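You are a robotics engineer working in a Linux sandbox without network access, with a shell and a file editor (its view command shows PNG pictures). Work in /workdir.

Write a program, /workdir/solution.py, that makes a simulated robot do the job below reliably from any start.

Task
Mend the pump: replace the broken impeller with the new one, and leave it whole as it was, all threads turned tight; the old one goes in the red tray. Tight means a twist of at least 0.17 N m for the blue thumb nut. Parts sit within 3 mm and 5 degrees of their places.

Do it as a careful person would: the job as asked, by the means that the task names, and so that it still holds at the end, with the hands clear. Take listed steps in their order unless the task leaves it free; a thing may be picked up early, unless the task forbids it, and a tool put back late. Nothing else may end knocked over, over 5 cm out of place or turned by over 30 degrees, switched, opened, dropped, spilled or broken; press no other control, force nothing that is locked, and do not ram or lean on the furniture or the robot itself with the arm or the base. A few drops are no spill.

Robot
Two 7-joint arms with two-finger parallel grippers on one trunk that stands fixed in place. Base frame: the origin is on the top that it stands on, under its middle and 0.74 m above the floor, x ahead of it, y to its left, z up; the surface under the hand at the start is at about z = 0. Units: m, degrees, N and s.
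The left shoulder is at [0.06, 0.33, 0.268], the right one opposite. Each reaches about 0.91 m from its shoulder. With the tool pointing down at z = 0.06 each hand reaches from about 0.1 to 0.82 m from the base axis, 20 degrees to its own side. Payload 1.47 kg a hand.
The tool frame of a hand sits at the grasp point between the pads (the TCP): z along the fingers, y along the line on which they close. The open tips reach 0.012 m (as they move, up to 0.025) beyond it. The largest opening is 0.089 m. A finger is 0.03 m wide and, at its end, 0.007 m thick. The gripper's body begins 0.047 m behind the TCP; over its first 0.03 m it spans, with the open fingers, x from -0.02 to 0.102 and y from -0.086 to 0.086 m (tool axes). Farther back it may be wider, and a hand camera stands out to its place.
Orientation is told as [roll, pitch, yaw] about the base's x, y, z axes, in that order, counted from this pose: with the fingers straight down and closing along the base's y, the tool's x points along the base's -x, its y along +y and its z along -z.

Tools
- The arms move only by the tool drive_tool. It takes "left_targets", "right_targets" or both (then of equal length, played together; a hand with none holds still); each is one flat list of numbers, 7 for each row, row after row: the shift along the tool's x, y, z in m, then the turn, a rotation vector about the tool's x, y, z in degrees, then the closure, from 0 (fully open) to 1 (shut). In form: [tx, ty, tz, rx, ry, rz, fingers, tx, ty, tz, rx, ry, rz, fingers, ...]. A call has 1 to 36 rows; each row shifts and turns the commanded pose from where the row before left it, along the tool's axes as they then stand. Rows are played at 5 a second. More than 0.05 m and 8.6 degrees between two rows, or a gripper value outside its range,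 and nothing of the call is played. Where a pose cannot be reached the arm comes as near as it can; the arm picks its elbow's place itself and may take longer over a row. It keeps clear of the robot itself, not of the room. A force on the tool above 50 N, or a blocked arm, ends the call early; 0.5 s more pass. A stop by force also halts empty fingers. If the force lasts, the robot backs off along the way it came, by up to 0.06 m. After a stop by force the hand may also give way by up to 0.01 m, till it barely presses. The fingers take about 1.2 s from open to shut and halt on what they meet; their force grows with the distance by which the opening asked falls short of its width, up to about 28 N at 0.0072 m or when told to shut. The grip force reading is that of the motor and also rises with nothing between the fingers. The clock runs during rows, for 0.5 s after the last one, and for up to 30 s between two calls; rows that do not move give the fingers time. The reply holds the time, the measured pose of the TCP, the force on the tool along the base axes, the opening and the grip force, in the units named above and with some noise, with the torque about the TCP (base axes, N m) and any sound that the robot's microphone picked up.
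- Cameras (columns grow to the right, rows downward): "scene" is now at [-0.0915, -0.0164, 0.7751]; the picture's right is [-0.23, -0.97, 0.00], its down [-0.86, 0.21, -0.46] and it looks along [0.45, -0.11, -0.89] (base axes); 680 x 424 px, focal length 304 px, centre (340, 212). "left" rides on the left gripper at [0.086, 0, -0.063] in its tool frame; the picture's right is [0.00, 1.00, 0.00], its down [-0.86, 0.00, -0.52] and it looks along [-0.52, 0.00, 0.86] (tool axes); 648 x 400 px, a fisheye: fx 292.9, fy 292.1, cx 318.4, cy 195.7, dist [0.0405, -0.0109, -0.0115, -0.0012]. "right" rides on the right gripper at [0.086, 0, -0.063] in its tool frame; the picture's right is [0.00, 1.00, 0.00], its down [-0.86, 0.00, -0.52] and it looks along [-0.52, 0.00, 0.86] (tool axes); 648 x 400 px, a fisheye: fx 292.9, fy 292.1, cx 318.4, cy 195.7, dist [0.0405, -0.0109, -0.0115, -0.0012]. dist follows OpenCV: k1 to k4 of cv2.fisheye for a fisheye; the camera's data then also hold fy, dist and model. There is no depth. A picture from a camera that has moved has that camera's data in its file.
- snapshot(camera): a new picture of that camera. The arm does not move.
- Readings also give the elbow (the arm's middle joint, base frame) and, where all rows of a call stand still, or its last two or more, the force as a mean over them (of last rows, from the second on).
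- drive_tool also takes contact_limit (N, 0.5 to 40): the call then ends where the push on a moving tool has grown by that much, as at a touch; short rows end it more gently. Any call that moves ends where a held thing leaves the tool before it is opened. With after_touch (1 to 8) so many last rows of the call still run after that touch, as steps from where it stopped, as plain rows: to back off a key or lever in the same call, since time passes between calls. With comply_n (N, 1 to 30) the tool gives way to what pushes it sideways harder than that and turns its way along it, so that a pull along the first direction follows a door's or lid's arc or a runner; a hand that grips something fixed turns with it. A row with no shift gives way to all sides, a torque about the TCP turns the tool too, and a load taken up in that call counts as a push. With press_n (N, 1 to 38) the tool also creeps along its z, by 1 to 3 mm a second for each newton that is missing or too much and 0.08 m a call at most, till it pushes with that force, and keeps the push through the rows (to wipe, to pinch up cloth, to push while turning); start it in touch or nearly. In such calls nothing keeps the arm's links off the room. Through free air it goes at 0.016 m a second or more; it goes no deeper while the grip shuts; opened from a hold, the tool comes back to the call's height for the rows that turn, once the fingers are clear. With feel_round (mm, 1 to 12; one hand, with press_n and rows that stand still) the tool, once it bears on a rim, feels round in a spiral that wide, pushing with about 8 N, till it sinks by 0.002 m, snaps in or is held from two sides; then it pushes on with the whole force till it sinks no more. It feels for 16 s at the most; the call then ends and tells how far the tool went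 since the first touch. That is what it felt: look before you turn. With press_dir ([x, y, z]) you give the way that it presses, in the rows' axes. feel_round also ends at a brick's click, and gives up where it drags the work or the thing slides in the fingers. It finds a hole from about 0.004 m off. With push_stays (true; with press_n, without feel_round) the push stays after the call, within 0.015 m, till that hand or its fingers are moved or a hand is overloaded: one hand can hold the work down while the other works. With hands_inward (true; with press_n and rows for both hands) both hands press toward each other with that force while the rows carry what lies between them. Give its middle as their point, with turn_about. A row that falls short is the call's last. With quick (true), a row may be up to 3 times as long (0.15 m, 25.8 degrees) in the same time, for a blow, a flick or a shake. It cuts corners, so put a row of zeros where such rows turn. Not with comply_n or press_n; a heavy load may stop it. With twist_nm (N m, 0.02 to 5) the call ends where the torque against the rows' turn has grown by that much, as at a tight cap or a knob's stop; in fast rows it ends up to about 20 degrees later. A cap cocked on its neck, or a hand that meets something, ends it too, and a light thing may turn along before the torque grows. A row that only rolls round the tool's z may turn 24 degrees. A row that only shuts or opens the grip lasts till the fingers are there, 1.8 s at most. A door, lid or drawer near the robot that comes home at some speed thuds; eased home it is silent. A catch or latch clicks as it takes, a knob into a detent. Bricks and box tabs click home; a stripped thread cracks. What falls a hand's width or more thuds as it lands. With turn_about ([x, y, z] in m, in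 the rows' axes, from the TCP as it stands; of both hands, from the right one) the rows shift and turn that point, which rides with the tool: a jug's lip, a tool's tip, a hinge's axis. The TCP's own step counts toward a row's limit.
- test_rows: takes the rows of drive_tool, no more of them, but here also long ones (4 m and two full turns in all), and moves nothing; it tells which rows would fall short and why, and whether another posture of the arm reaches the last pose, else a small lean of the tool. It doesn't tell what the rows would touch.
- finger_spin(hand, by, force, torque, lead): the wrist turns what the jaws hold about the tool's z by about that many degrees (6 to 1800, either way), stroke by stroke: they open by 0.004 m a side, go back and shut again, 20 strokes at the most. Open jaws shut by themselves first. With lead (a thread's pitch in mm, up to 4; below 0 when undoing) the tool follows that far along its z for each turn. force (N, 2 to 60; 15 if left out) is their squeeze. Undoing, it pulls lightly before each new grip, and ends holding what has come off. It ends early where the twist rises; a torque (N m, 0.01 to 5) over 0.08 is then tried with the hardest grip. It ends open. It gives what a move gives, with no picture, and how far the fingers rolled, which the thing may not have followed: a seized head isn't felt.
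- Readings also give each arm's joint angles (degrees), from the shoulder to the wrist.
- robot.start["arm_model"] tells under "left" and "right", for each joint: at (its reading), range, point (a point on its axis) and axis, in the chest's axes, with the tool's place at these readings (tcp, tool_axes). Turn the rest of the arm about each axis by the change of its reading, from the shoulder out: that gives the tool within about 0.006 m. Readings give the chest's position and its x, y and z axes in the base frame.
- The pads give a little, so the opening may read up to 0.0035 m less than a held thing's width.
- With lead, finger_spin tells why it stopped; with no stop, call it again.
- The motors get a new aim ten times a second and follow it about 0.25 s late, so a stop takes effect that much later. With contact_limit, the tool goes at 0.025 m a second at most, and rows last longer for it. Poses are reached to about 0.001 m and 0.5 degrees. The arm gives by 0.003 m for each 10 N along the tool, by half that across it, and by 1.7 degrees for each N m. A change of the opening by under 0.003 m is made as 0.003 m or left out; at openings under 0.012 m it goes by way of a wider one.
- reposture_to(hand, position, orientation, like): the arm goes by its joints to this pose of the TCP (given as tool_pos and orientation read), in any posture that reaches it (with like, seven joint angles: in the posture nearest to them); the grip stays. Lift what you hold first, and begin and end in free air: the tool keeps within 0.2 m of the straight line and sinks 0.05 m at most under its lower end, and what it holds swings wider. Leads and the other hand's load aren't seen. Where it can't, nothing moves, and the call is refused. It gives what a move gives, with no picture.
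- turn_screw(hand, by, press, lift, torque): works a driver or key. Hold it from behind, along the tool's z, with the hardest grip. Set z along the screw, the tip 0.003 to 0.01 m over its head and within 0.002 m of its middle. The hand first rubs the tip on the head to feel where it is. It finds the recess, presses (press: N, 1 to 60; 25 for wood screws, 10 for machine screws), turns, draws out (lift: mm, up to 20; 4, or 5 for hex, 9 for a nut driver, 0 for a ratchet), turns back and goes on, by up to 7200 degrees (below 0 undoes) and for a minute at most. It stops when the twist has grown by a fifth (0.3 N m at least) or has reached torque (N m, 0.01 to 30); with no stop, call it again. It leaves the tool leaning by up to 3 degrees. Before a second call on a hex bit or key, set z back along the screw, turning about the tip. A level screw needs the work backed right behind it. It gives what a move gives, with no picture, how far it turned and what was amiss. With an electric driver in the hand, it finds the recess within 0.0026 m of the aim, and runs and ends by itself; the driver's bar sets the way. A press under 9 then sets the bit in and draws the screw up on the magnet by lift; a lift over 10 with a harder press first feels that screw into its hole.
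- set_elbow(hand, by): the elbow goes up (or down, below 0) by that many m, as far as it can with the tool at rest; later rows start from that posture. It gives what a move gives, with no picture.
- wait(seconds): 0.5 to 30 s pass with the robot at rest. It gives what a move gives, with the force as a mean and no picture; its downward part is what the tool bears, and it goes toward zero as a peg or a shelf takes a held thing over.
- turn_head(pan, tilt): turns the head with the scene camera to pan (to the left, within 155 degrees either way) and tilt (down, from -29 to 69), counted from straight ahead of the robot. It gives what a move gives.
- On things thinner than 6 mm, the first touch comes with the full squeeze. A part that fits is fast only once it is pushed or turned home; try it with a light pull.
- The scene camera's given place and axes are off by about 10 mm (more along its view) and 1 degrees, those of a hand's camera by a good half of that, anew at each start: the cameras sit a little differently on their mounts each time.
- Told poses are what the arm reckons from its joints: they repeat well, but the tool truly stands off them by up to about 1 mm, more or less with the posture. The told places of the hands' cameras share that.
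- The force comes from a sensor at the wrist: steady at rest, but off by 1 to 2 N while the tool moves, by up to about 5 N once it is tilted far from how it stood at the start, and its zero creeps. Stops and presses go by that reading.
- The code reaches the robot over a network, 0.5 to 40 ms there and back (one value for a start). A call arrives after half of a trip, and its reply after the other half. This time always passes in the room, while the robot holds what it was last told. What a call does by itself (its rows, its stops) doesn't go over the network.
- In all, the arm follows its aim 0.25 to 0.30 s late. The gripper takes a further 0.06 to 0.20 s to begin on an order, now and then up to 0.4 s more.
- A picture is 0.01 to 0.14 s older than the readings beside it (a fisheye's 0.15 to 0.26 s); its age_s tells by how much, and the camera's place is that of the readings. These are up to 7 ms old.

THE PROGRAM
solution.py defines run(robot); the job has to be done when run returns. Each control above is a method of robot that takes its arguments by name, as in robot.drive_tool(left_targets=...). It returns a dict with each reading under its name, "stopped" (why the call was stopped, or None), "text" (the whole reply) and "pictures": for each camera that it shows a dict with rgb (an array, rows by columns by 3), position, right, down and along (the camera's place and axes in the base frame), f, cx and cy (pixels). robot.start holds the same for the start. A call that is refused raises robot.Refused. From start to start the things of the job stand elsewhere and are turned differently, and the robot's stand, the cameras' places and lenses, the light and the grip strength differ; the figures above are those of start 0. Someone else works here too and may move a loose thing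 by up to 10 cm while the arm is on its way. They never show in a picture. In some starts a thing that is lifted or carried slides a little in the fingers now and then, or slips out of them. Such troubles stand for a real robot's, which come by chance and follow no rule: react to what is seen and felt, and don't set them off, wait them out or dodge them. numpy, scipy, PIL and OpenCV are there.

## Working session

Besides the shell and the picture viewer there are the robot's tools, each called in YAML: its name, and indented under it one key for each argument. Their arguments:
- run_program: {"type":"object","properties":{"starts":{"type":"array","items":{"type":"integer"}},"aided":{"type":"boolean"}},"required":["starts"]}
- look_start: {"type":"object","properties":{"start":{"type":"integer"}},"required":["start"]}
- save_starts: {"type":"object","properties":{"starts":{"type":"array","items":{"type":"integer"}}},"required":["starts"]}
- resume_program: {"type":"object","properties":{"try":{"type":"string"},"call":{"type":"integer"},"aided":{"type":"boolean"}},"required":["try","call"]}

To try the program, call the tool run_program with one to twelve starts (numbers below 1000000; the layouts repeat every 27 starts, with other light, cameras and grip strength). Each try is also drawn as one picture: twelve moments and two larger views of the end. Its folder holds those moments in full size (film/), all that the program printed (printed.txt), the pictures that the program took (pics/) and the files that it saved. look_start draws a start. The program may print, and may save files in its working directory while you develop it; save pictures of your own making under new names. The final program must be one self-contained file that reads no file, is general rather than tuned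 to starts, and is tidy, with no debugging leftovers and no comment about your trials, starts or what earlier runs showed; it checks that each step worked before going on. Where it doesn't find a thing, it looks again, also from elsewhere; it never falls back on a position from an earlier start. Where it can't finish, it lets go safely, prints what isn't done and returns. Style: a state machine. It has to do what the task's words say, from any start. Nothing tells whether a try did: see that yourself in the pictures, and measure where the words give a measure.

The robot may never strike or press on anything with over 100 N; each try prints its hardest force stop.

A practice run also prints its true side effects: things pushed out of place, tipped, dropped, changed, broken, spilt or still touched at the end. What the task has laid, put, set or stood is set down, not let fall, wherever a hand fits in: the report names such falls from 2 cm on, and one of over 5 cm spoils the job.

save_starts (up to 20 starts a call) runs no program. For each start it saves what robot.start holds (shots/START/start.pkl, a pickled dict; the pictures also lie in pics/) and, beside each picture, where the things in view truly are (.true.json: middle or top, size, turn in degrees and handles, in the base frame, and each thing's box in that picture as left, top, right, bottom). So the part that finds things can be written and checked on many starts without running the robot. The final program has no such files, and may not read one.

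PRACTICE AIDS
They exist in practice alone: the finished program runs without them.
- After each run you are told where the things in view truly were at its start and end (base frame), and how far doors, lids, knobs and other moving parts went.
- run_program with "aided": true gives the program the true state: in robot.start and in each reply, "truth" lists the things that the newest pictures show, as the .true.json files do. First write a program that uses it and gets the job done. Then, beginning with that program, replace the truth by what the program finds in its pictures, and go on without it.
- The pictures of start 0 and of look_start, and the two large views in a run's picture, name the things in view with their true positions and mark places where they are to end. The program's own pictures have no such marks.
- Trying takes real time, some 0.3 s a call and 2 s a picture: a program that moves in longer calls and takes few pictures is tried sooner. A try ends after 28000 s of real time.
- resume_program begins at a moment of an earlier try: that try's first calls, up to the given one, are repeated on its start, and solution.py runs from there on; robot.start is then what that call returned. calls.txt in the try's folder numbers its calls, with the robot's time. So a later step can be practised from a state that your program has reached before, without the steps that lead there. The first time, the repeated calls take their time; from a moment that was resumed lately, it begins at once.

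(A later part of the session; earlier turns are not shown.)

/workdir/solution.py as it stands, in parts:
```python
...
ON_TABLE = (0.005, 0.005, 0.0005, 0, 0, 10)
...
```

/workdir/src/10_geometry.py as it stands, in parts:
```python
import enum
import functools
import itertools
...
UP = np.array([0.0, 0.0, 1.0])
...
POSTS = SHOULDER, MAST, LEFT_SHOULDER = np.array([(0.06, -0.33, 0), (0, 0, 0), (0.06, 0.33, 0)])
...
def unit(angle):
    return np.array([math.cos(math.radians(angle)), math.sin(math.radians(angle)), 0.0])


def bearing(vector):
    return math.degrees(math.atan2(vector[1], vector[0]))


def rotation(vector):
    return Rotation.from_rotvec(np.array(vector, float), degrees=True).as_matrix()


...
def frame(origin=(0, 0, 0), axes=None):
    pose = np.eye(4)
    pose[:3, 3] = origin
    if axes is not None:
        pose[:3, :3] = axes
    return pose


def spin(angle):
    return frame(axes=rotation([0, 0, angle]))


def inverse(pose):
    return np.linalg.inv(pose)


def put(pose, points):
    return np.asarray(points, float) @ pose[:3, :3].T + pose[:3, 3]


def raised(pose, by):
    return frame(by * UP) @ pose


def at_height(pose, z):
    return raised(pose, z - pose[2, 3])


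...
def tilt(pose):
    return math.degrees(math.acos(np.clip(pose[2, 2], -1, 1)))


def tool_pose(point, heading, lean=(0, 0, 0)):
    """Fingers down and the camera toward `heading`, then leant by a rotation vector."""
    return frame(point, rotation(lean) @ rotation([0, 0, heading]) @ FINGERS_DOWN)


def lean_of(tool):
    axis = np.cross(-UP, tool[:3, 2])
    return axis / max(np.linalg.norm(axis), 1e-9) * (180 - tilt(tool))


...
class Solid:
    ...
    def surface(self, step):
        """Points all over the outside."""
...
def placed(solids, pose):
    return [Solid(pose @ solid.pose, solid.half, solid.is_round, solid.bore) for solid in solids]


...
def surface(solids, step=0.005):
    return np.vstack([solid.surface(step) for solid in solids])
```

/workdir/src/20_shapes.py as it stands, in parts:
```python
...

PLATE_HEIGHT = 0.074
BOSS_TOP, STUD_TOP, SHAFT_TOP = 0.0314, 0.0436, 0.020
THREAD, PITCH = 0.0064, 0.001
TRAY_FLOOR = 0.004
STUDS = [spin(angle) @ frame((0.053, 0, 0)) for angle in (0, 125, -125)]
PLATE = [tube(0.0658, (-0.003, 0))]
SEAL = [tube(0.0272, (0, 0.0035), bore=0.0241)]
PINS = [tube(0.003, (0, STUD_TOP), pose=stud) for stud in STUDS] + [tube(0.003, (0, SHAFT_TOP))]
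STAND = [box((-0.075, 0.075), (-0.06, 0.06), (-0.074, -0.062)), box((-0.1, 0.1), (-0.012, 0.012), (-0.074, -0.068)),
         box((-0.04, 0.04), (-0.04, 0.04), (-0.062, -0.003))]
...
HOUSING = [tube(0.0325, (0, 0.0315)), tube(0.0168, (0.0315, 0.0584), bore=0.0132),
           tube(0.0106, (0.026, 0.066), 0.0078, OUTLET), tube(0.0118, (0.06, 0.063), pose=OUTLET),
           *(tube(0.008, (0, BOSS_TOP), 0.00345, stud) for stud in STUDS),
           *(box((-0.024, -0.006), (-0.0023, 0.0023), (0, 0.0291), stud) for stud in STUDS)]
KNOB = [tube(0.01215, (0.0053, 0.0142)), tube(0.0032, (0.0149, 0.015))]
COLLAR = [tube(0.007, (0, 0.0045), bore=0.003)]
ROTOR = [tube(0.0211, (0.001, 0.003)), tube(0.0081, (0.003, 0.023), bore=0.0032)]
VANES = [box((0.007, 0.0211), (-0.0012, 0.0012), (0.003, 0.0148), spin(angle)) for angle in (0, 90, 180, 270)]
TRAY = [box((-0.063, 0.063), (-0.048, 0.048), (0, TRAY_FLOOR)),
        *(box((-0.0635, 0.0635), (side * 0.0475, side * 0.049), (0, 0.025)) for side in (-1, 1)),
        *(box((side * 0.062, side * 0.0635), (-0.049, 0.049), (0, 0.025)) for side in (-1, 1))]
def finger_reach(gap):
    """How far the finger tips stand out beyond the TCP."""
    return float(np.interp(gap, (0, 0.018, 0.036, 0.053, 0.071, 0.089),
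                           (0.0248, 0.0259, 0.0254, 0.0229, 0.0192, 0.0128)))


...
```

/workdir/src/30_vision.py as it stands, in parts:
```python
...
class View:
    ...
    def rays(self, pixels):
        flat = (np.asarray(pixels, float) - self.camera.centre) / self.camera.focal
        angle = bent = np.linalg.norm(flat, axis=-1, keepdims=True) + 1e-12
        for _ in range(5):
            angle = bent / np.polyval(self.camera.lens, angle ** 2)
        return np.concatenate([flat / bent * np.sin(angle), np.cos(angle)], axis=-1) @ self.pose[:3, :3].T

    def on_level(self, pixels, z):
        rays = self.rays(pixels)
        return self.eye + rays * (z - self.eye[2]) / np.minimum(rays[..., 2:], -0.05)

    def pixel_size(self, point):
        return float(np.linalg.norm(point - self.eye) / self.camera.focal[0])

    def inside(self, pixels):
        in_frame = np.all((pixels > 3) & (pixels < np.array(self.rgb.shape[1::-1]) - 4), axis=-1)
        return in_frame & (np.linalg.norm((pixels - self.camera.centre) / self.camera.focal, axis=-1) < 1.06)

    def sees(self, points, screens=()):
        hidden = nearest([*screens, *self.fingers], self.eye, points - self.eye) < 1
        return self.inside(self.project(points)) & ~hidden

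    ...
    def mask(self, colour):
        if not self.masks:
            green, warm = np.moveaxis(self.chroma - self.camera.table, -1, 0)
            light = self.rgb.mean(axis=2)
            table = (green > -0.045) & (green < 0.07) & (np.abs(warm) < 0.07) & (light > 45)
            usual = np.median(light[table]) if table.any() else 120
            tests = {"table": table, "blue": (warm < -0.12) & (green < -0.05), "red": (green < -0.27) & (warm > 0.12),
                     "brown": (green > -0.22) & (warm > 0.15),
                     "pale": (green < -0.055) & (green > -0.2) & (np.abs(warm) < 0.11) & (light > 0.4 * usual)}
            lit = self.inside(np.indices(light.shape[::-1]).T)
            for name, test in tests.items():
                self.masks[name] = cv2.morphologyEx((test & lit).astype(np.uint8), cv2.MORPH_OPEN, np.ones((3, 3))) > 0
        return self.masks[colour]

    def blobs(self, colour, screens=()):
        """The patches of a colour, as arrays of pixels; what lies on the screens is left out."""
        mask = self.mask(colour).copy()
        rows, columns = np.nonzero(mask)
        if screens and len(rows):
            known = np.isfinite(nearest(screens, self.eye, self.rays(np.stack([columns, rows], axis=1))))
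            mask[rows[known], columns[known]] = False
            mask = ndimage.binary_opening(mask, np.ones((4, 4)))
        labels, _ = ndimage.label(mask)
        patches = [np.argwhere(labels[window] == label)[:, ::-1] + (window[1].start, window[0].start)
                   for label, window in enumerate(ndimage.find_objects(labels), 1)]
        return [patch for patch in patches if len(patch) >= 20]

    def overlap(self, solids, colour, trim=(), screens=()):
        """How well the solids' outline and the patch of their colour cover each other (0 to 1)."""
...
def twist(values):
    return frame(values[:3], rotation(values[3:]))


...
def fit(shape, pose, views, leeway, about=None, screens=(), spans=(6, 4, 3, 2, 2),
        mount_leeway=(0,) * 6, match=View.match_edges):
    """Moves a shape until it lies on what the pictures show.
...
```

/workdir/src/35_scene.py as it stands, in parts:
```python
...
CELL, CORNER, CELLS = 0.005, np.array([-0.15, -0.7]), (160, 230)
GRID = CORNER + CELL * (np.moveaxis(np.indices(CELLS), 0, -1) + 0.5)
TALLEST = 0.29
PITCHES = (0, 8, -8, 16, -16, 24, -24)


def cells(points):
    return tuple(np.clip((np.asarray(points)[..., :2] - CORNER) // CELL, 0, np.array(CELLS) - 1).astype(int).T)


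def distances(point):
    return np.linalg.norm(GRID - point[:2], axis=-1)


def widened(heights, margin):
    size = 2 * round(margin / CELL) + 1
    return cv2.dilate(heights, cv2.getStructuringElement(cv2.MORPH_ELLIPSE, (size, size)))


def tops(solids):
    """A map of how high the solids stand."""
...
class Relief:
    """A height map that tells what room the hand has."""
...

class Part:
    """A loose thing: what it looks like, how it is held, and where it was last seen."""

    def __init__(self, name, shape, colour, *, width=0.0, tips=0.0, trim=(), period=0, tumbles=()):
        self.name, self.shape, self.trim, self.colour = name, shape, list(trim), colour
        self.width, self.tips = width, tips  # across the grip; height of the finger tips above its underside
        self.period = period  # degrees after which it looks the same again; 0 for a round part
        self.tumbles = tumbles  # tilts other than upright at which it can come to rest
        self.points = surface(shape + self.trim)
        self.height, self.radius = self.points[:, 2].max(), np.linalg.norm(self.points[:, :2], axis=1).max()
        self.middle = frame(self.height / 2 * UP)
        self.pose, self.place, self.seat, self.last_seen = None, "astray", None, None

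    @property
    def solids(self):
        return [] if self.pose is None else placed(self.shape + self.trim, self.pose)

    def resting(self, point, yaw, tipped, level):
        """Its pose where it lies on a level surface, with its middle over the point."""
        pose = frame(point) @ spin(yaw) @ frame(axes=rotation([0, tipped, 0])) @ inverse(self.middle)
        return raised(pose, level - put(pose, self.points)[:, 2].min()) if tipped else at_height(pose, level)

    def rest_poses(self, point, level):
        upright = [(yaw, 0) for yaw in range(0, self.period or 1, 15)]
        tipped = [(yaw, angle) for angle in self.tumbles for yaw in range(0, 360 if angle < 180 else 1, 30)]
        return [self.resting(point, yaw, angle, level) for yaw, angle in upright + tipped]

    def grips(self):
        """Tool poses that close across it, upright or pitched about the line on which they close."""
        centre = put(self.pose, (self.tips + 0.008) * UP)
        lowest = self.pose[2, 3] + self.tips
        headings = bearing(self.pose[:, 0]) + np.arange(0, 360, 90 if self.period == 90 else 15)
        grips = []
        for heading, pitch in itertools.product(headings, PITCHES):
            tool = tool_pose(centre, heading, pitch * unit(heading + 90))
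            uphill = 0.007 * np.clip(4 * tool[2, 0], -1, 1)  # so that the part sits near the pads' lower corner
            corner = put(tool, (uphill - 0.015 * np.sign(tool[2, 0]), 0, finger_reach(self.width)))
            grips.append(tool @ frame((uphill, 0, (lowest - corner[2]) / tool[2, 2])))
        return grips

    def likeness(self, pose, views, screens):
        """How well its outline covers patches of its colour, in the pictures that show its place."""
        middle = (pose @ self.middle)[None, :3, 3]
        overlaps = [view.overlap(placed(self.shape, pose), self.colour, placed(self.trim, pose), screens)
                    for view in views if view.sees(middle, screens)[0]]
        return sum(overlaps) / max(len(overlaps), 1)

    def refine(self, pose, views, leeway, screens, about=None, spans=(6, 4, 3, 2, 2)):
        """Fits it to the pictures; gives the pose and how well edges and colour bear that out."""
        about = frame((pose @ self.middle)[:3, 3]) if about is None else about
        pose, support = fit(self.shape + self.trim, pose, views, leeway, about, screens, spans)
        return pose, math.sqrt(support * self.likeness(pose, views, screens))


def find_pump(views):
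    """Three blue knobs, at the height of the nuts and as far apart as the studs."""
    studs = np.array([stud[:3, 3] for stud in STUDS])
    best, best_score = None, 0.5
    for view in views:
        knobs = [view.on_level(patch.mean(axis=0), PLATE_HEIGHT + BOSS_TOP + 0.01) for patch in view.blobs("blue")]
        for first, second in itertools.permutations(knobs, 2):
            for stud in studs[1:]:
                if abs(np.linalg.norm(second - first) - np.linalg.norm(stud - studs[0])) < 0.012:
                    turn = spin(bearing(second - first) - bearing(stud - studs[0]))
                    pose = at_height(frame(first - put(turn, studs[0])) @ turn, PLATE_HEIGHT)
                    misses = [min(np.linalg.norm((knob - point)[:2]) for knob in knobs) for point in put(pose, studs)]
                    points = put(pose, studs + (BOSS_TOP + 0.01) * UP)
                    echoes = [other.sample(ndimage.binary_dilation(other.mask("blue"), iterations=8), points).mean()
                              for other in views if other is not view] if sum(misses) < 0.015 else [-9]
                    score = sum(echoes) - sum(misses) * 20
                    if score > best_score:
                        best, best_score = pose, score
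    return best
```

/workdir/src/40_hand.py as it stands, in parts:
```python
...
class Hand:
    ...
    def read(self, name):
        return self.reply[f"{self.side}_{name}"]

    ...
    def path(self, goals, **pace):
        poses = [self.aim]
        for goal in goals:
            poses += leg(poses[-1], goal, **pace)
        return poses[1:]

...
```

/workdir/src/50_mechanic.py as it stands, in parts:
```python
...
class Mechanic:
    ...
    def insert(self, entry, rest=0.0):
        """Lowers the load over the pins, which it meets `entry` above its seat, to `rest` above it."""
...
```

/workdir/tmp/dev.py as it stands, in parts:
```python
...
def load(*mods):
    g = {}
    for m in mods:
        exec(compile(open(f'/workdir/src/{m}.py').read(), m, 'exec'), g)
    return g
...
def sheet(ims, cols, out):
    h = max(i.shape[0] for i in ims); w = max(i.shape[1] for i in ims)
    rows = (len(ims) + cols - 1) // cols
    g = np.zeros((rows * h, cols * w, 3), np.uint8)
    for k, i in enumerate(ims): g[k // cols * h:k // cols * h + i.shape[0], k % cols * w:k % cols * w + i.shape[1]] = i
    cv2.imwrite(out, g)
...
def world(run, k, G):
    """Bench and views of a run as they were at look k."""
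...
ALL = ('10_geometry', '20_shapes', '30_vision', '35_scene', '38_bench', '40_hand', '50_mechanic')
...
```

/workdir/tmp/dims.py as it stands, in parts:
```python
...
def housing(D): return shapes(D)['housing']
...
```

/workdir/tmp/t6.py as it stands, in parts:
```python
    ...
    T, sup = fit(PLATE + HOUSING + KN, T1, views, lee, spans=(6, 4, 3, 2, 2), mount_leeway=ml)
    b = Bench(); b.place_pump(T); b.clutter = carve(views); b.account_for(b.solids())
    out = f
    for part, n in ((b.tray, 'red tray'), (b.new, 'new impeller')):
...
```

```bash
cd /workdir && cp -r src tmp/src_v1 && python3 - <<'E'
import re
p='src/10_geometry.py'; s=open(p).read()
s=s.replace("import enum\n","import collections\nimport contextlib\nimport enum\n")
s=s.replace('''def lean_of(tool):''','''def pitched_tool(point, heading, pitch):
    """Leant about the line on which the fingers close; a positive pitch lowers the camera."""
    return tool_pose(point, heading, pitch * unit(heading + 90))


def lean_of(tool):''')
open(p,'w').write(s)

p='src/35_scene.py'; s=open(p).read()
a=s.index('class Part:'); b=s.index('def find_pump')
s=s[:a]+'''class Part:
    """A loose thing: what it looks like, how it can be held, and where it was last seen."""

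    def __init__(self, name, shape, colour, *, grips=(), rescue=None, trim=(), period=0, tumbles=()):
        self.name, self.shape, self.colour = name, shape, colour
        self.trim = list(trim)  # pieces of another colour
        self.grips, self.rescue = grips, rescue  # when it stands, the best first; when it has tumbled
        self.period = period  # degrees after which it looks the same again; 0 for a round part
        self.tumbles = tumbles  # tilts other than upright at which it can come to rest
        self.points = surface(shape + self.trim)
        self.height, self.radius = self.points[:, 2].max(), np.linalg.norm(self.points[:, :2], axis=1).max()
        self.middle = np.array([*self.points[:, :2].mean(axis=0), self.height / 2])
        self.pose, self.place, self.seat = None, ASTRAY, None

    @property
    def solids(self):
        return [] if self.place in (ASTRAY, HAND) else placed(self.shape + self.trim, self.pose)

    @property
    def tumbled(self):
        return tilt(self.pose) > 12

    def bottom(self, pose):
        return put(pose, self.points)[:, 2].min()

    def resting(self, point, level, yaw=0, tipped=0, roll=0):
        """Its pose where it lies on a level surface, with its middle over the point."""
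        pose = frame(point) @ spin(yaw) @ frame(axes=rotation([0, tipped, 0])) @ spin(roll) @ frame(-self.middle)
        return raised(pose, level - self.bottom(pose)) if tipped else at_height(pose, level)

    def rest_poses(self, point, level):
        upright = [(yaw,) for yaw in range(0, self.period or 1, 10)]
        tipped = itertools.product(range(0, 360, 30), self.tumbles, range(0, self.period or 1, 45))
        return [[self.resting(point, level, *angles) for angles in group] for group in (upright, tipped)]

    def turned(self, pose):
        """The pose, and those near it that look different."""
        return [pose @ spin(yaw) for yaw in ((0, -4, 4, -8, 8) if self.period else (0,))]

    def grip_poses(self, grip):
        """Tool poses that close across it, upright or pitched."""
        centre, tools = put(self.pose, grip.centre * UP), []
        lowest = max(centre[2] - DEPTH, self.bottom(self.pose) + 0.001)
        for angle, pitch in itertools.product(range(0, 360, grip.step), PITCHES):
            across = self.pose[:3, :3] @ unit(angle)
            tool = pitched_tool(centre, bearing(across) + 90, pitch)
            uphill = 0.007 * np.clip(4 * tool[2, 0], -1, 1)  # so that the part sits near the pads' lower corner
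            corner = put(tool, (uphill - 0.015 * np.sign(tool[2, 0]), 0, finger_reach(grip.width)))
            if abs(across[2]) < 0.14:
                tools.append(tool @ frame((uphill, 0, (lowest - corner[2]) / tool[2, 2])))
        return tools

    def likeness(self, pose, views, screens):
        """How well its outline covers patches of its colour, in the pictures that show its place."""
        overlaps = [view.overlap(placed(self.shape, pose), self.colour, placed(self.trim, pose), screens)
                    for view in views if view.sees(put(pose, [self.middle]), screens)[0]]
        return sum(overlaps) / max(len(overlaps), 1)

    def refine(self, guesses, views, leeway, screens, about=None, spans=(8, 5, 3, 2, 2)):
        """Fits it to the pictures, from the likeliest guesses; gives the best pose and how sure that is."""
        fits = [(None, 0.0)]
        for guess in sorted(guesses, key=lambda pose: -self.likeness(pose, views, screens))[:3]:
            pivot = frame(put(guess, self.middle)) if about is None else about
            pose, support = fit(self.shape + self.trim, guess, views, leeway, pivot, screens, spans)
            fits.append((pose, math.sqrt(support * self.likeness(pose, views, screens))))
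        return surest(fits)


def surest(fits):
    return max(fits, key=lambda fitted: fitted[1])


'''+s[b:].rstrip()+'\n'
s=s.replace('''PITCHES = (0, 8, -8, 16, -16, 24, -24)
''','''PITCHES = range(-24, 25, 8)
DEPTH = 0.008  # how far the finger tips reach below the centre of a grip
SEAT, HAND, LOOSE, SCRAPPED, ASTRAY = "on its seat", "in the hand", "lying loose", "in the tray", "not in sight"

# The width between the pads, the height on the part's axis, and the degrees between the ways of closing.
Grip = collections.namedtuple("Grip", "width centre step")
''')
open(p,'w').write(s)
E
cat > src/38_bench.py <<'E'


KNURL, INLET = Grip(0.0245, 0.0095, 15), Grip(0.0336, 0.043, 15)
VANE_ENDS, HUB, RIM = Grip(0.042, 0.013, 90), Grip(0.016, 0.0238, 15), Grip(0.042, 0.004, 15)
LEVELS = (0, TRAY_FLOOR, 0.012, PLATE_HEIGHT, PLATE_HEIGHT + BOSS_TOP, PLATE_HEIGHT + STUD_TOP)
STANDING, LYING = (0.005, 0.005, 0.0005, 0, 0, 10), (0.005, 0.005, 0.003, 8, 8, 10)  # leeway of a fit
SURE = 0.6


class Bench:
    """All that is known about the table."""

    def __init__(self):
        self.nuts = [Part("nut", KNOB, "blue", grips=[KNURL], rescue=KNURL, trim=COLLAR, tumbles=(46, 90, 180))
                     for _ in STUDS]
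        self.housing = Part("housing", HOUSING, "pale", grips=[INLET], rescue=INLET._replace(centre=0.052),
                            period=360, tumbles=(90,))
        self.old = Part("old impeller", ROTOR, "brown", grips=[HUB], rescue=RIM, tumbles=(90, 130, 180))
        self.new = Part("new impeller", ROTOR + VANES, "pale", grips=[VANE_ENDS, HUB], rescue=RIM,
                        period=90, tumbles=(90, 130, 180))
        self.tray = Part("tray", TRAY, "red", period=180)
        self.parts = [*self.nuts, self.housing, self.old, self.new, self.tray]
        self.pump, self.clutter = None, np.full(CELLS, TALLEST)

    def place_pump(self, pose):
        self.pump = self.new.seat = self.old.seat = self.housing.seat = pose
        for nut, stud in zip(self.nuts, STUDS):
            nut.seat = pose @ raised(stud, BOSS_TOP)
        for part in (*self.nuts, self.housing, self.old):
            part.pose, part.place = part.seat, SEAT

    def solids(self, without=None):
        fixed = [] if self.pump is None else placed(PLATE + SEAL + PINS + STAND, self.pump)
        return fixed + [solid for part in self.parts if part is not without for solid in part.solids]

    def relief(self, without=None):
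        """The arm keeps clear of the robot by itself, so only the feet of that count here."""
        own = (np.min([distances(post) for post in POSTS], axis=0) < 0.12) | (GRID[..., 0] < 0)
        unseen = max([part.height for part in self.parts if part.place == ASTRAY], default=0)
        clutter = np.minimum(self.clutter, np.where(own, 0.02, TALLEST))
        return Relief(np.maximum(clutter, tops(self.solids(without)) + unseen))

    def parking(self, part, near):
        """Bare spots on the table that leave room round the part, the nearest first."""
        heights = np.maximum(self.clutter, tops(self.solids()))
        room = np.minimum(CELL * ndimage.distance_transform_edt(heights < 0.005) - part.radius,
                          CELL * ndimage.distance_transform_edt(heights < 0.045) - 0.045)
        awkward = sum(np.maximum(berth - distances(post), 0) for post, berth in zip(POSTS, (0.25, 0.21, 0.26)))
        cost = np.where(room > 0.012, distances(near) + 3 * awkward + 3 * np.maximum(0.035 - room, 0), np.inf)
        for _ in range(6):
            if np.isfinite(cost).any():
                spot = np.append(GRID[np.unravel_index(cost.argmin(), CELLS)], 0)
                cost[distances(spot) < 0.06] = np.inf
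                yield spot

    def account_for(self, solids):
        """What is known by its shape no longer counts as clutter."""
        self.clutter[widened(tops(solids), 0.02) > 0] = 0

    def is_in_tray(self, point):
        return bool(np.all(np.abs(put(inverse(self.tray.pose), point)) < (0.055, 0.04, 0.03)))

    def candidates(self, part, views):
        """Where patches of the part's colour and size would lie, on the table or on something known."""
        known = widened(tops(self.solids(part)), 0.005 + part.radius * (part is self.housing))
        alike = [solid for other in self.parts if other is not part and other.colour == part.colour
                 for solid in other.solids]
        found = []
        for view in views:
            for patch, level in itertools.product(view.blobs(part.colour, alike), LEVELS):
                point = view.on_level(patch.mean(axis=0), level + part.height / 2)
                size = math.sqrt(len(patch)) * view.pixel_size(point) / (2 * part.radius)
                fresh = all(np.linalg.norm(point - other) > 0.15 * part.radius for other, _ in found)
                borne = level <= known[cells(point)] + 0.002 and distances(point)[cells(point)] < CELL
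                if 0.35 < size < 1.2 and fresh and borne and self.clutter[cells(point)] < 0.12:
                    found.append((point, level))
        return found

    def locate(self, part, views):
        """The part's likeliest pose in the pictures, and how well they bear it out."""
        screens, leads = self.solids(part), []
        for point, level in self.candidates(part, views):
            nearby = sorted((view for view in views if view.sees(point[None], screens)[0]),
                            key=lambda view: view.pixel_size(point))[:3]
            leads.append((part.likeness(part.resting(point, level), nearby, screens), point, level, nearby))
        fits = [(None, 0.0)]
        for likeness, point, level, nearby in sorted(leads, key=lambda lead: -lead[0])[:4]:
            for guesses, leeway in zip(part.rest_poses(point, level), (LYING if level > 0.02 else STANDING, LYING)):
                if likeness > 0.25 and surest(fits)[1] < 0.82:
                    fits.append(part.refine(guesses, nearby, leeway, screens, spans=(9, 6, 4, 2, 2)))
        return surest(fits)
E
cat > tmp/t7.py <<'E'
import sys,time; sys.path.insert(0,'tmp')
from dev import *
G=load(*ALL[:5]); globals().update({k:G[k] for k in ('tilt','bearing','put','STANDING','ASTRAY','SEAT','LOOSE','HAND','SCRAPPED')})
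M={'seat':SEAT,'hand':HAND,'table':LOOSE,'tray':SCRAPPED,'astray':ASTRAY}
def W(run,k):
    b,V,log=world(run,k,G)
    for p in b.parts: p.place=M.get(p.place,p.place)
    return b,V,log
def show(r): return 'none' if r[0] is None else f"{np.round(r[0][:3,3]*1000,1)} yaw {bearing(r[0][:,0]):.1f} tilt {tilt(r[0]):.1f} score {r[1]:.2f}"
if __name__=='__main__':
    b,V,log=W('020_start10',16); h=b.housing
    t=time.time(); r=h.refine(h.turned(h.pose),[V[16]],STANDING,b.solids(h)); print(show(r),time.time()-t)
    h.place=ASTRAY
    for ks in ([16],[17,18],[17,18,19],[17,18,19,20]):
        t=time.time(); print(ks,show(b.locate(h,[V[k] for k in ks])),time.time()-t)
    for run in ('020_start3','020_start10'):
        b,V,log=W(run,12); o=b.old
        print('old',show(o.refine(o.turned(o.pose),[V[12]],STANDING,b.solids(o))), [ (np.round(p,3),l) for p,l in b.candidates(o,[V[12]])])
    for run in ('020_start3','020_start10','020_start1','020_start21'):
        b,V,log=W(run,10); b.new.place=b.tray.place=ASTRAY
        for p in b.parts[:5]: p.place=SEAT; p.pose=p.seat
        for p in (b.new,b.tray):
            t=time.time(); print(run,p.name,show(b.locate(p,[V[k] for k in range(11)])),round(time.time()-t,1))
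E
python3 tmp/t7.py
```

```text
[ 3.568e+02 -4.830e+01  2.000e-01] yaw -155.4 tilt 0.1 score 0.77 0.26776576042175293
[16] [ 126.3 -247.3   58.3] yaw -28.9 tilt 92.2 score 0.56 2.1681277751922607
[17, 18] [274.3 -38.  166.2] yaw 32.0 tilt 91.4 score 0.35 13.447426795959473
[17, 18, 19] [274.3 -38.  166.2] yaw 32.0 tilt 91.4 score 0.35 12.267552375793457
[17, 18, 19, 20] [ 190.9 -126.   166.5] yaw -60.5 tilt 92.6 score 0.32 14.530426025390625
old none []
old [  25.6 -157.2    5.8] yaw -66.1 tilt 8.0 score 0.62 [(array([ 0.162, -0.117,  0.012]), 0), (array([ 0.163, -0.116,  0.016]), 0.004), (array([ 0.164, -0.115,  0.023]), 0.012), (array([ 0.028, -0.155,  0.012]), 0), (array([ 0.032, -0.153,  0.016]), 0.004), (array([ 0.458, -0.431,  0.012]), 0)]
020_start3 new impeller none 2.4
020_start3 tray none 0.5
020_start10 new impeller none 2.0
020_start10 tray none 0.3
020_start1 new impeller none 1.8
020_start1 tray none 0.3
020_start21 new impeller none 1.7
020_start21 tray none 0.3
```

```bash
cd /workdir && cat > tmp/t8.py <<'E'
import sys; sys.path.insert(0,'tmp')
from t7 import *
b,V,log=W('020_start10',16); h=b.housing; h.place=ASTRAY
views=[V[17],V[18]]; screens=b.solids(h)
for point,level in b.candidates(h,views):
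    nearby=[v for v in views if v.sees(point[None],screens)[0]]
    print(np.round(point,3),level,len(nearby),round(h.likeness(h.resting(point,level),nearby,screens),2), round(max(h.likeness(h.resting(point,level,y),nearby,screens) for y in range(0,360,30)),2))
print(h.middle)
ims=[]
for v in views:
    im=np.clip(v.rgb[...,::-1],0,255).astype(np.uint8); m=im.copy(); m[v.mask('pale')]=(0,255,255); ims+= [im,m]
sheet(ims,2,'tmp/a.png')
E
python3 tmp/t8.py
```

```text
[ 0.193 -0.055  0.029] 0 0 0.0 0.0
[ 0.2   -0.051  0.041] 0.012 0 0.0 0.0
[ 0.236 -0.027  0.103] 0.074 2 0.59 0.67
[ 0.254 -0.015  0.135] 0.1054 2 0.48 0.54
[ 0.261 -0.011  0.147] 0.1176 2 0.44 0.47
[ 0.361 -0.041  0.029] 0 2 0.35 0.53
[ 0.321 -0.358  0.029] 0 1 0.06 0.06
[ 0.185 -0.049  0.029] 0 0 0.0 0.0
[ 0.255 -0.03   0.103] 0.074 2 0.47 0.55
[ 0.285 -0.022  0.135] 0.1054 2 0.33 0.39
[ 0.297 -0.019  0.147] 0.1176 2 0.28 0.32
[0.108 0.018 0.147] 0.1176 1 0.31 0.34
[ 0.223 -0.333  0.029] 0 1 0.0 0.0
[ 0.212 -0.169  0.147] 0.1176 2 0.37 0.42
[-8.64350082e-03  1.21178189e-18  2.92000000e-02]
```

View /workdir/tmp/a.png

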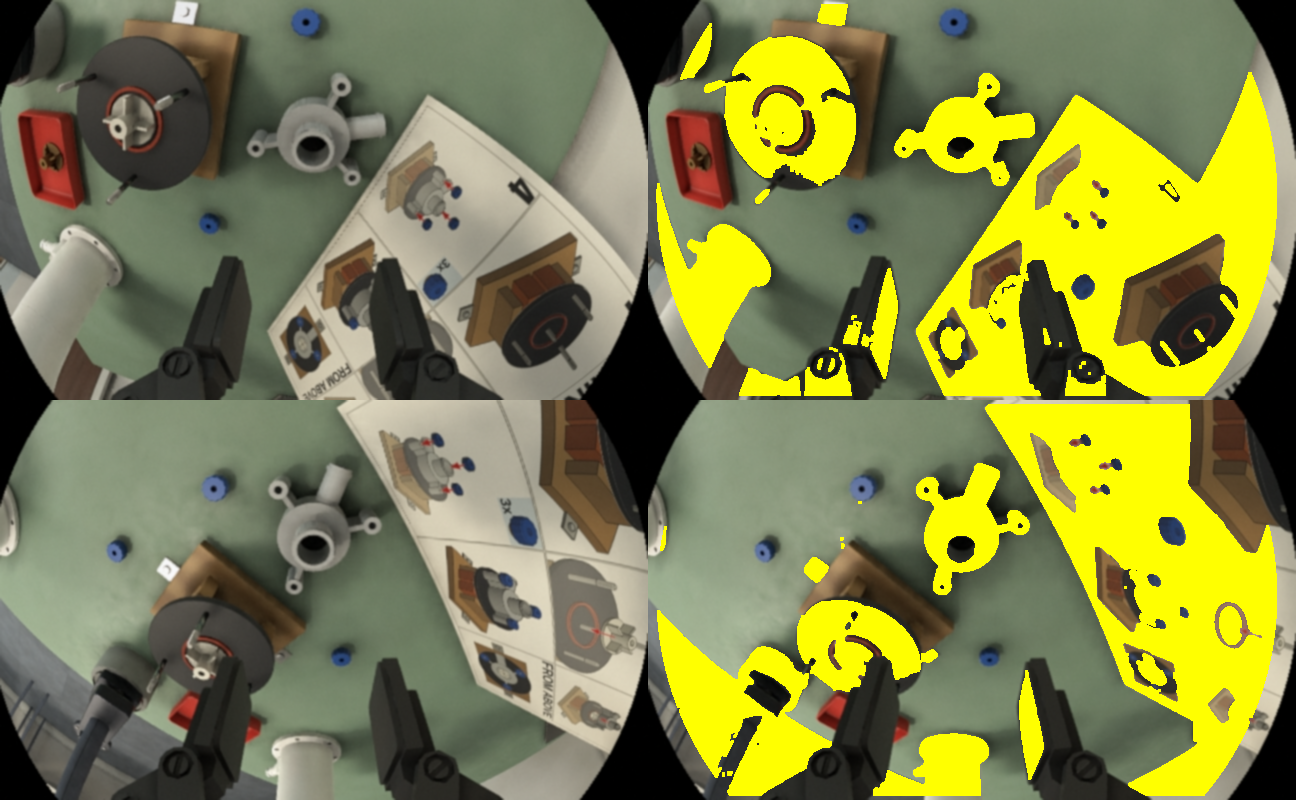

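```bash
cd /workdir && cat > tmp/t9.py <<'E'
import sys; sys.path.insert(0,'tmp')
from t7 import *
nearest,placed,PLATE,STAND=[G[k] for k in ('nearest','placed','PLATE','STAND')]
for run in ('020_start3','020_start10','020_start1','020_start21','017_start1','017_start3'):
    log=pickle.load(open(f'runs/{run}/log.pkl','rb')); out={'plate':[],'housing':[],'new':[],'hand':[]}
    for k in range(11,len(log)):
        b,V,_=W(run,k); v=V[k]; v.mask('table'); light=v.rgb.mean(2); usual=np.median(light[v.mask('table')])
        px=np.mgrid[4:644:4,4:396:4].reshape(2,-1).T; px=px[v.inside(px)]; rays=v.rays(px)
        groups={'plate':placed(PLATE,b.pump),'housing':b.housing.solids,'new':b.new.solids}
        allsol=b.solids()+v.fingers
        if log[k]['load']:
            p=[p for p in b.parts if p.name==log[k]['load']][0]; sol=placed(p.shape,v.tool@log[k]['hold']); allsol+=sol
            if p.colour=='pale': groups['hand']=sol
        d=nearest(allsol,v.eye,rays)
        for n,g in groups.items():
            m=np.isfinite(d)&(nearest(g,v.eye,rays)<=d)
            if m.sum()>40: out[n].append(np.percentile(light[px[m,1],px[m,0]]/usual,[10,25,50,75,90]))
    for n,o in out.items():
        if o: print(run,n,len(o),np.round(np.min(o,0),2),np.round(np.median(o,0),2),np.round(np.max(o,0),2))
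E
python3 tmp/t9.py
```

```text
020_start3 plate 15 [0.16 0.22 0.25 0.48 0.61] [0.22 0.27 0.47 0.63 0.74] [0.45 0.65 0.78 0.81 0.83]
020_start3 housing 14 [0.29 0.38 0.5  0.58 0.66] [0.38 0.55 0.82 1.12 1.3 ] [0.72 0.85 1.21 1.54 1.61]
020_start3 new 4 [0.52 0.62 0.75 0.86 1.04] [0.6  0.77 0.98 1.3  1.56] [0.6  0.79 1.24 1.77 1.89]
020_start3 hand 2 [0.33 0.52 0.68 0.84 1.14] [0.37 0.56 0.79 1.02 1.29] [0.42 0.59 0.89 1.2  1.43]
020_start10 plate 11 [0.29 0.33 0.42 0.45 0.49] [0.38 0.43 0.49 0.58 0.65] [0.52 0.58 0.61 0.66 0.69]
020_start10 housing 1 [0.43 0.78 1.09 1.26 1.34] [0.43 0.78 1.09 1.26 1.34] [0.43 0.78 1.09 1.26 1.34]
020_start10 new 8 [0.53 0.67 0.87 1.12 1.29] [0.67 0.79 0.95 1.26 1.65] [0.89 1.11 1.41 1.7  1.91]
020_start10 hand 1 [0.39 0.51 0.68 0.94 1.04] [0.39 0.51 0.68 0.94 1.04] [0.39 0.51 0.68 0.94 1.04]
020_start1 plate 4 [0.27 0.41 0.5  0.57 0.65] [0.32 0.5  0.62 0.7  0.78] [0.43 0.59 0.65 0.78 0.83]
020_start1 housing 5 [0.34 0.52 0.7  0.85 0.99] [0.39 0.54 0.77 1.27 1.44] [0.99 1.13 1.38 1.58 2.06]
020_start1 new 5 [0.44 0.52 0.62 0.72 0.84] [0.52 0.65 0.84 1.14 1.46] [0.6  0.84 0.99 1.34 1.65]
020_start1 hand 1 [0.52 0.63 0.75 0.93 1.16] [0.52 0.63 0.75 0.93 1.16] [0.52 0.63 0.75 0.93 1.16]
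017_start1 new 1 [0.57 0.69 0.91 1.41 1.72] [0.57 0.69 0.91 1.41 1.72] [0.57 0.69 0.91 1.41 1.72]
017_start3 plate 3 [0.27 0.41 0.48 0.54 0.62] [0.33 0.62 0.72 0.8  0.83] [0.34 0.64 0.79 0.82 0.84]
017_start3 housing 1 [0.38 0.56 0.84 1.26 1.37] [0.38 0.56 0.84 1.26 1.37] [0.38 0.56 0.84 1.26 1.37]
017_start3 new 4 [0.51 0.61 0.75 0.87 1.04] [0.59 0.76 0.96 1.27 1.52] [0.6  0.78 1.2  1.8  1.92]
017_start3 hand 1 [0.41 0.53 0.68 0.84 1.13] [0.41 0.53 0.68 0.84 1.13] [0.41 0.53 0.68 0.84 1.13]
```

```bash
cd /workdir && python3 - <<'E'
p='src/35_scene.py'; s=open(p).read()
a=s.index('    def turned(self'); b=s.index('    def grip_poses')
s=s[:a]+s[b:]
a=s.index('    def refine(self'); b=s.index('def surest')
s=s[:a]+'''    def shuffle(self, pose, views, leeway, screens, about):
        """Moves it by coarse steps, as long as its outline comes to cover its colour better."""
        best = pose, self.likeness(pose, views, screens)
        steps = [step for step in np.diag(leeway) if step[:3].max() > 0.002 or step[3:].max() > 2]
        for share, step in itertools.product((1, 1, 0.5, 0.5), steps):
            poses = [about @ twist(sign * share * step) @ inverse(about) @ best[0] for sign in (1, -1)]
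            best = surest([best, *((pose, self.likeness(pose, views, screens) - 0.005) for pose in poses)])
        return best[0]

    def refine(self, pose, views, leeway, screens, about=None):
        """Fits it to the pictures; gives the pose and how well edges and colour bear that out."""
        about = frame(put(pose, self.middle)) if about is None else about
        fits = [fit(self.shape + self.trim, guess, views, leeway, about, screens)
                for guess in (pose, self.shuffle(pose, views, leeway, screens, about))]
        return surest([(pose, math.sqrt(support * self.likeness(pose, views, screens))) for pose, support in fits])


'''+s[b:]
s=s.replace("range(0, self.period or 1, 10)]","range(0, self.period or 1, 15)]")
open(p,'w').write(s)

p='src/30_vision.py'; s=open(p).read()
a=s.index('            tests = {"table"'); b=s.index('            lit = self.inside')
s=s[:a]+'''            grey = (green < -0.055) & (green > -0.2) & (np.abs(warm) < 0.11)
            tests = {"table": table, "blue": (warm < -0.12) & (green < -0.05), "red": (green < -0.27) & (warm > 0.12),
                     "brown": (green > -0.22) & (warm > 0.15), "pale": grey & (light > 0.4 * usual),
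                     "bright": ndimage.binary_closing(grey & (light > 0.9 * usual), iterations=4)}
'''+s[b:]
a=s.index('    def blobs(self'); b=s.index('        labels, _ = ndimage.label')
s=s[:a]+'''    def blobs(self, colour, ignore=None):
        """The patches of a colour, as arrays of pixels; `ignore` tells which pixels to leave out."""
        mask = self.mask(colour).copy()
        if ignore and mask.any():
            mask[mask] = ~ignore(self, np.argwhere(mask)[:, ::-1])
            mask = ndimage.binary_opening(mask, np.ones((4, 4)))
'''+s[b:]
open(p,'w').write(s)

p='src/38_bench.py'; s=open(p).read()
a=s.index('    def candidates(self')
s=s[:a]+'''    def leads(self, part, views, levels):
        """Where patches of the part's colour and size would lie on these levels, if something bears it there."""
        known, on_pump = widened(tops(self.solids(part)), 0.005 + part.radius / 2), levels is ON_PUMP
        alike = [solid for other in self.parts if other is not part and other.colour == part.colour
                 for solid in other.solids] + ([] if on_pump else placed(PLATE, self.pump))
        colour = "bright" if on_pump and part.colour == "pale" else part.colour  # the plate is a dull grey too

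        def ignore(view, pixels):
            points = view.on_level(pixels, levels[0] + part.height / 2)
            off_map = np.linalg.norm(GRID[cells(points)] - points[:, :2], axis=1) > CELL
            walled = self.clutter[cells(points)] > 0.12
            return off_map | walled | np.isfinite(nearest(alike, view.eye, view.rays(pixels)))

        found = [(put(part.seat, part.middle), part.seat[2, 3])] if on_pump and part.seat is not None else []
        for view in views:
            for patch, level in itertools.product(view.blobs(colour, ignore), levels):
                point = view.on_level(patch.mean(axis=0), level + part.height / 2)
                size = math.sqrt(len(patch)) * view.pixel_size(point) / (2 * part.radius)
                fresh = all(np.linalg.norm(point - other) > 0.15 * part.radius for other, _ in found)
                if 0.3 < size < 1.2 and fresh and level <= known[cells(point)] + 0.002:
                    found.append((point, level))
        return found

    def locate(self, part, views):
        """The part's likeliest pose in the pictures, and how well they bear it out."""
        screens, fits = self.solids(part), [(None, 0.0)]
        for levels, leeway in ((ON_TABLE, STANDING), (ON_PUMP, LYING)):
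            ranked = []
            for point, level in self.leads(part, views, levels):
                nearby = sorted((view for view in views if view.sees(point[None], screens)[0]),
                                key=lambda view: view.pixel_size(point))[:3]
                ranked.append((part.likeness(part.resting(point, level), nearby, screens), point, level, nearby))
            for likeness, point, level, nearby in sorted(ranked, key=lambda lead: -lead[0])[:3]:
                for guesses, play in zip(part.rest_poses(point, level), (leeway, LYING)):
                    if likeness > 0.25 and surest(fits)[1] < 0.8:
                        guesses.sort(key=lambda pose: -part.likeness(pose, nearby, screens))
                        fits += [part.refine(guess, nearby, play, screens) for guess in guesses[:3]]
        return surest(fits)
'''
s=s.replace('''LEVELS = (0, TRAY_FLOOR, 0.012, PLATE_HEIGHT, PLATE_HEIGHT + BOSS_TOP, PLATE_HEIGHT + STUD_TOP)
''','''ON_TABLE = (0, TRAY_FLOOR, BOARD_HEIGHT)  # levels on which a part can come to lie
ON_PUMP = (PLATE_HEIGHT, PLATE_HEIGHT + BOSS_TOP, PLATE_HEIGHT + STUD_TOP)
''')
open(p,'w').write(s)
p='src/20_shapes.py'; s=open(p).read()
s=s.replace("PLATE_HEIGHT = 0.074\n","BOARD_HEIGHT, PLATE_HEIGHT = 0.012, 0.074\n")
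open(p,'w').write(s)
p='tmp/t7.py'; s=open(p).read()
s=s.replace("h.turned(h.pose)","h.pose").replace("o.turned(o.pose)","o.pose").replace("b.candidates(o,[V[12]])","b.leads(o,[V[12]],G['ON_TABLE'])")
s=s.replace("b,V,log=W(run,10); b.new","b,V,log=W(run,10); b.clutter=G['carve'](b.clutter,[V[k] for k in range(11)]); b.new").replace("        for p in (b.new,b.tray):","        b.account_for(b.solids())\n        for p in (b.new,b.tray):")
s=s.replace("o=b.old\n","o=b.old; o.place=LOOSE\n")
open(p,'w').write(s)
E
python3 tmp/t7.py
```

```text
[ 3.568e+02 -4.830e+01  2.000e-01] yaw -155.4 tilt 0.1 score 0.77 0.3396158218383789
[16] [ 3.567e+02 -4.830e+01  2.000e-01] yaw -155.5 tilt 0.0 score 0.77 6.199685335159302
[17, 18] [ 3.568e+02 -4.820e+01  3.000e-01] yaw -155.5 tilt 0.0 score 0.77 20.57067060470581
[17, 18, 19] [ 3.569e+02 -4.830e+01  3.000e-01] yaw -155.5 tilt 0.0 score 0.75 24.18860650062561
[17, 18, 19, 20] [ 3.569e+02 -4.830e+01  3.000e-01] yaw -155.5 tilt 0.0 score 0.75 41.350494384765625
old [ 362.6 -444.5    2.9] yaw -104.9 tilt 0.4 score 0.00 []
old [  25.4 -157.3    5.7] yaw -56.1 tilt 8.0 score 0.67 [(array([ 0.162, -0.117,  0.012]), 0), (array([ 0.163, -0.116,  0.016]), 0.004), (array([ 0.164, -0.115,  0.023]), 0.012), (array([ 0.028, -0.155,  0.012]), 0), (array([ 0.033, -0.153,  0.016]), 0.004), (array([ 0.458, -0.434,  0.012]), 0)]
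020_start3 new impeller [ 261.6 -184.1    0.6] yaw 79.2 tilt 0.0 score 0.89 9.1
020_start3 tray [ 3.607e+02 -4.468e+02 -1.000e-01] yaw 122.0 tilt 0.0 score 0.82 2.9
020_start10 new impeller [ 143.6 -218.5    1. ] yaw 3.5 tilt 0.0 score 0.81 5.9
020_start10 tray [ 2.330e+01 -1.561e+02 -1.000e-01] yaw 92.2 tilt 0.0 score 0.74 5.5
020_start1 new impeller [ 206.3 -240.     0.8] yaw 45.7 tilt 0.0 score 0.87 7.6
020_start1 tray [ 247.6 -373.     0.4] yaw 107.1 tilt 0.0 score 0.82 2.9
020_start21 new impeller [116.3 -72.6   0.3] yaw -13.0 tilt 0.0 score 0.90 7.7
020_start21 tray [ 177.2 -367.3    0.6] yaw 82.6 tilt 0.0 score 0.84 2.4
```

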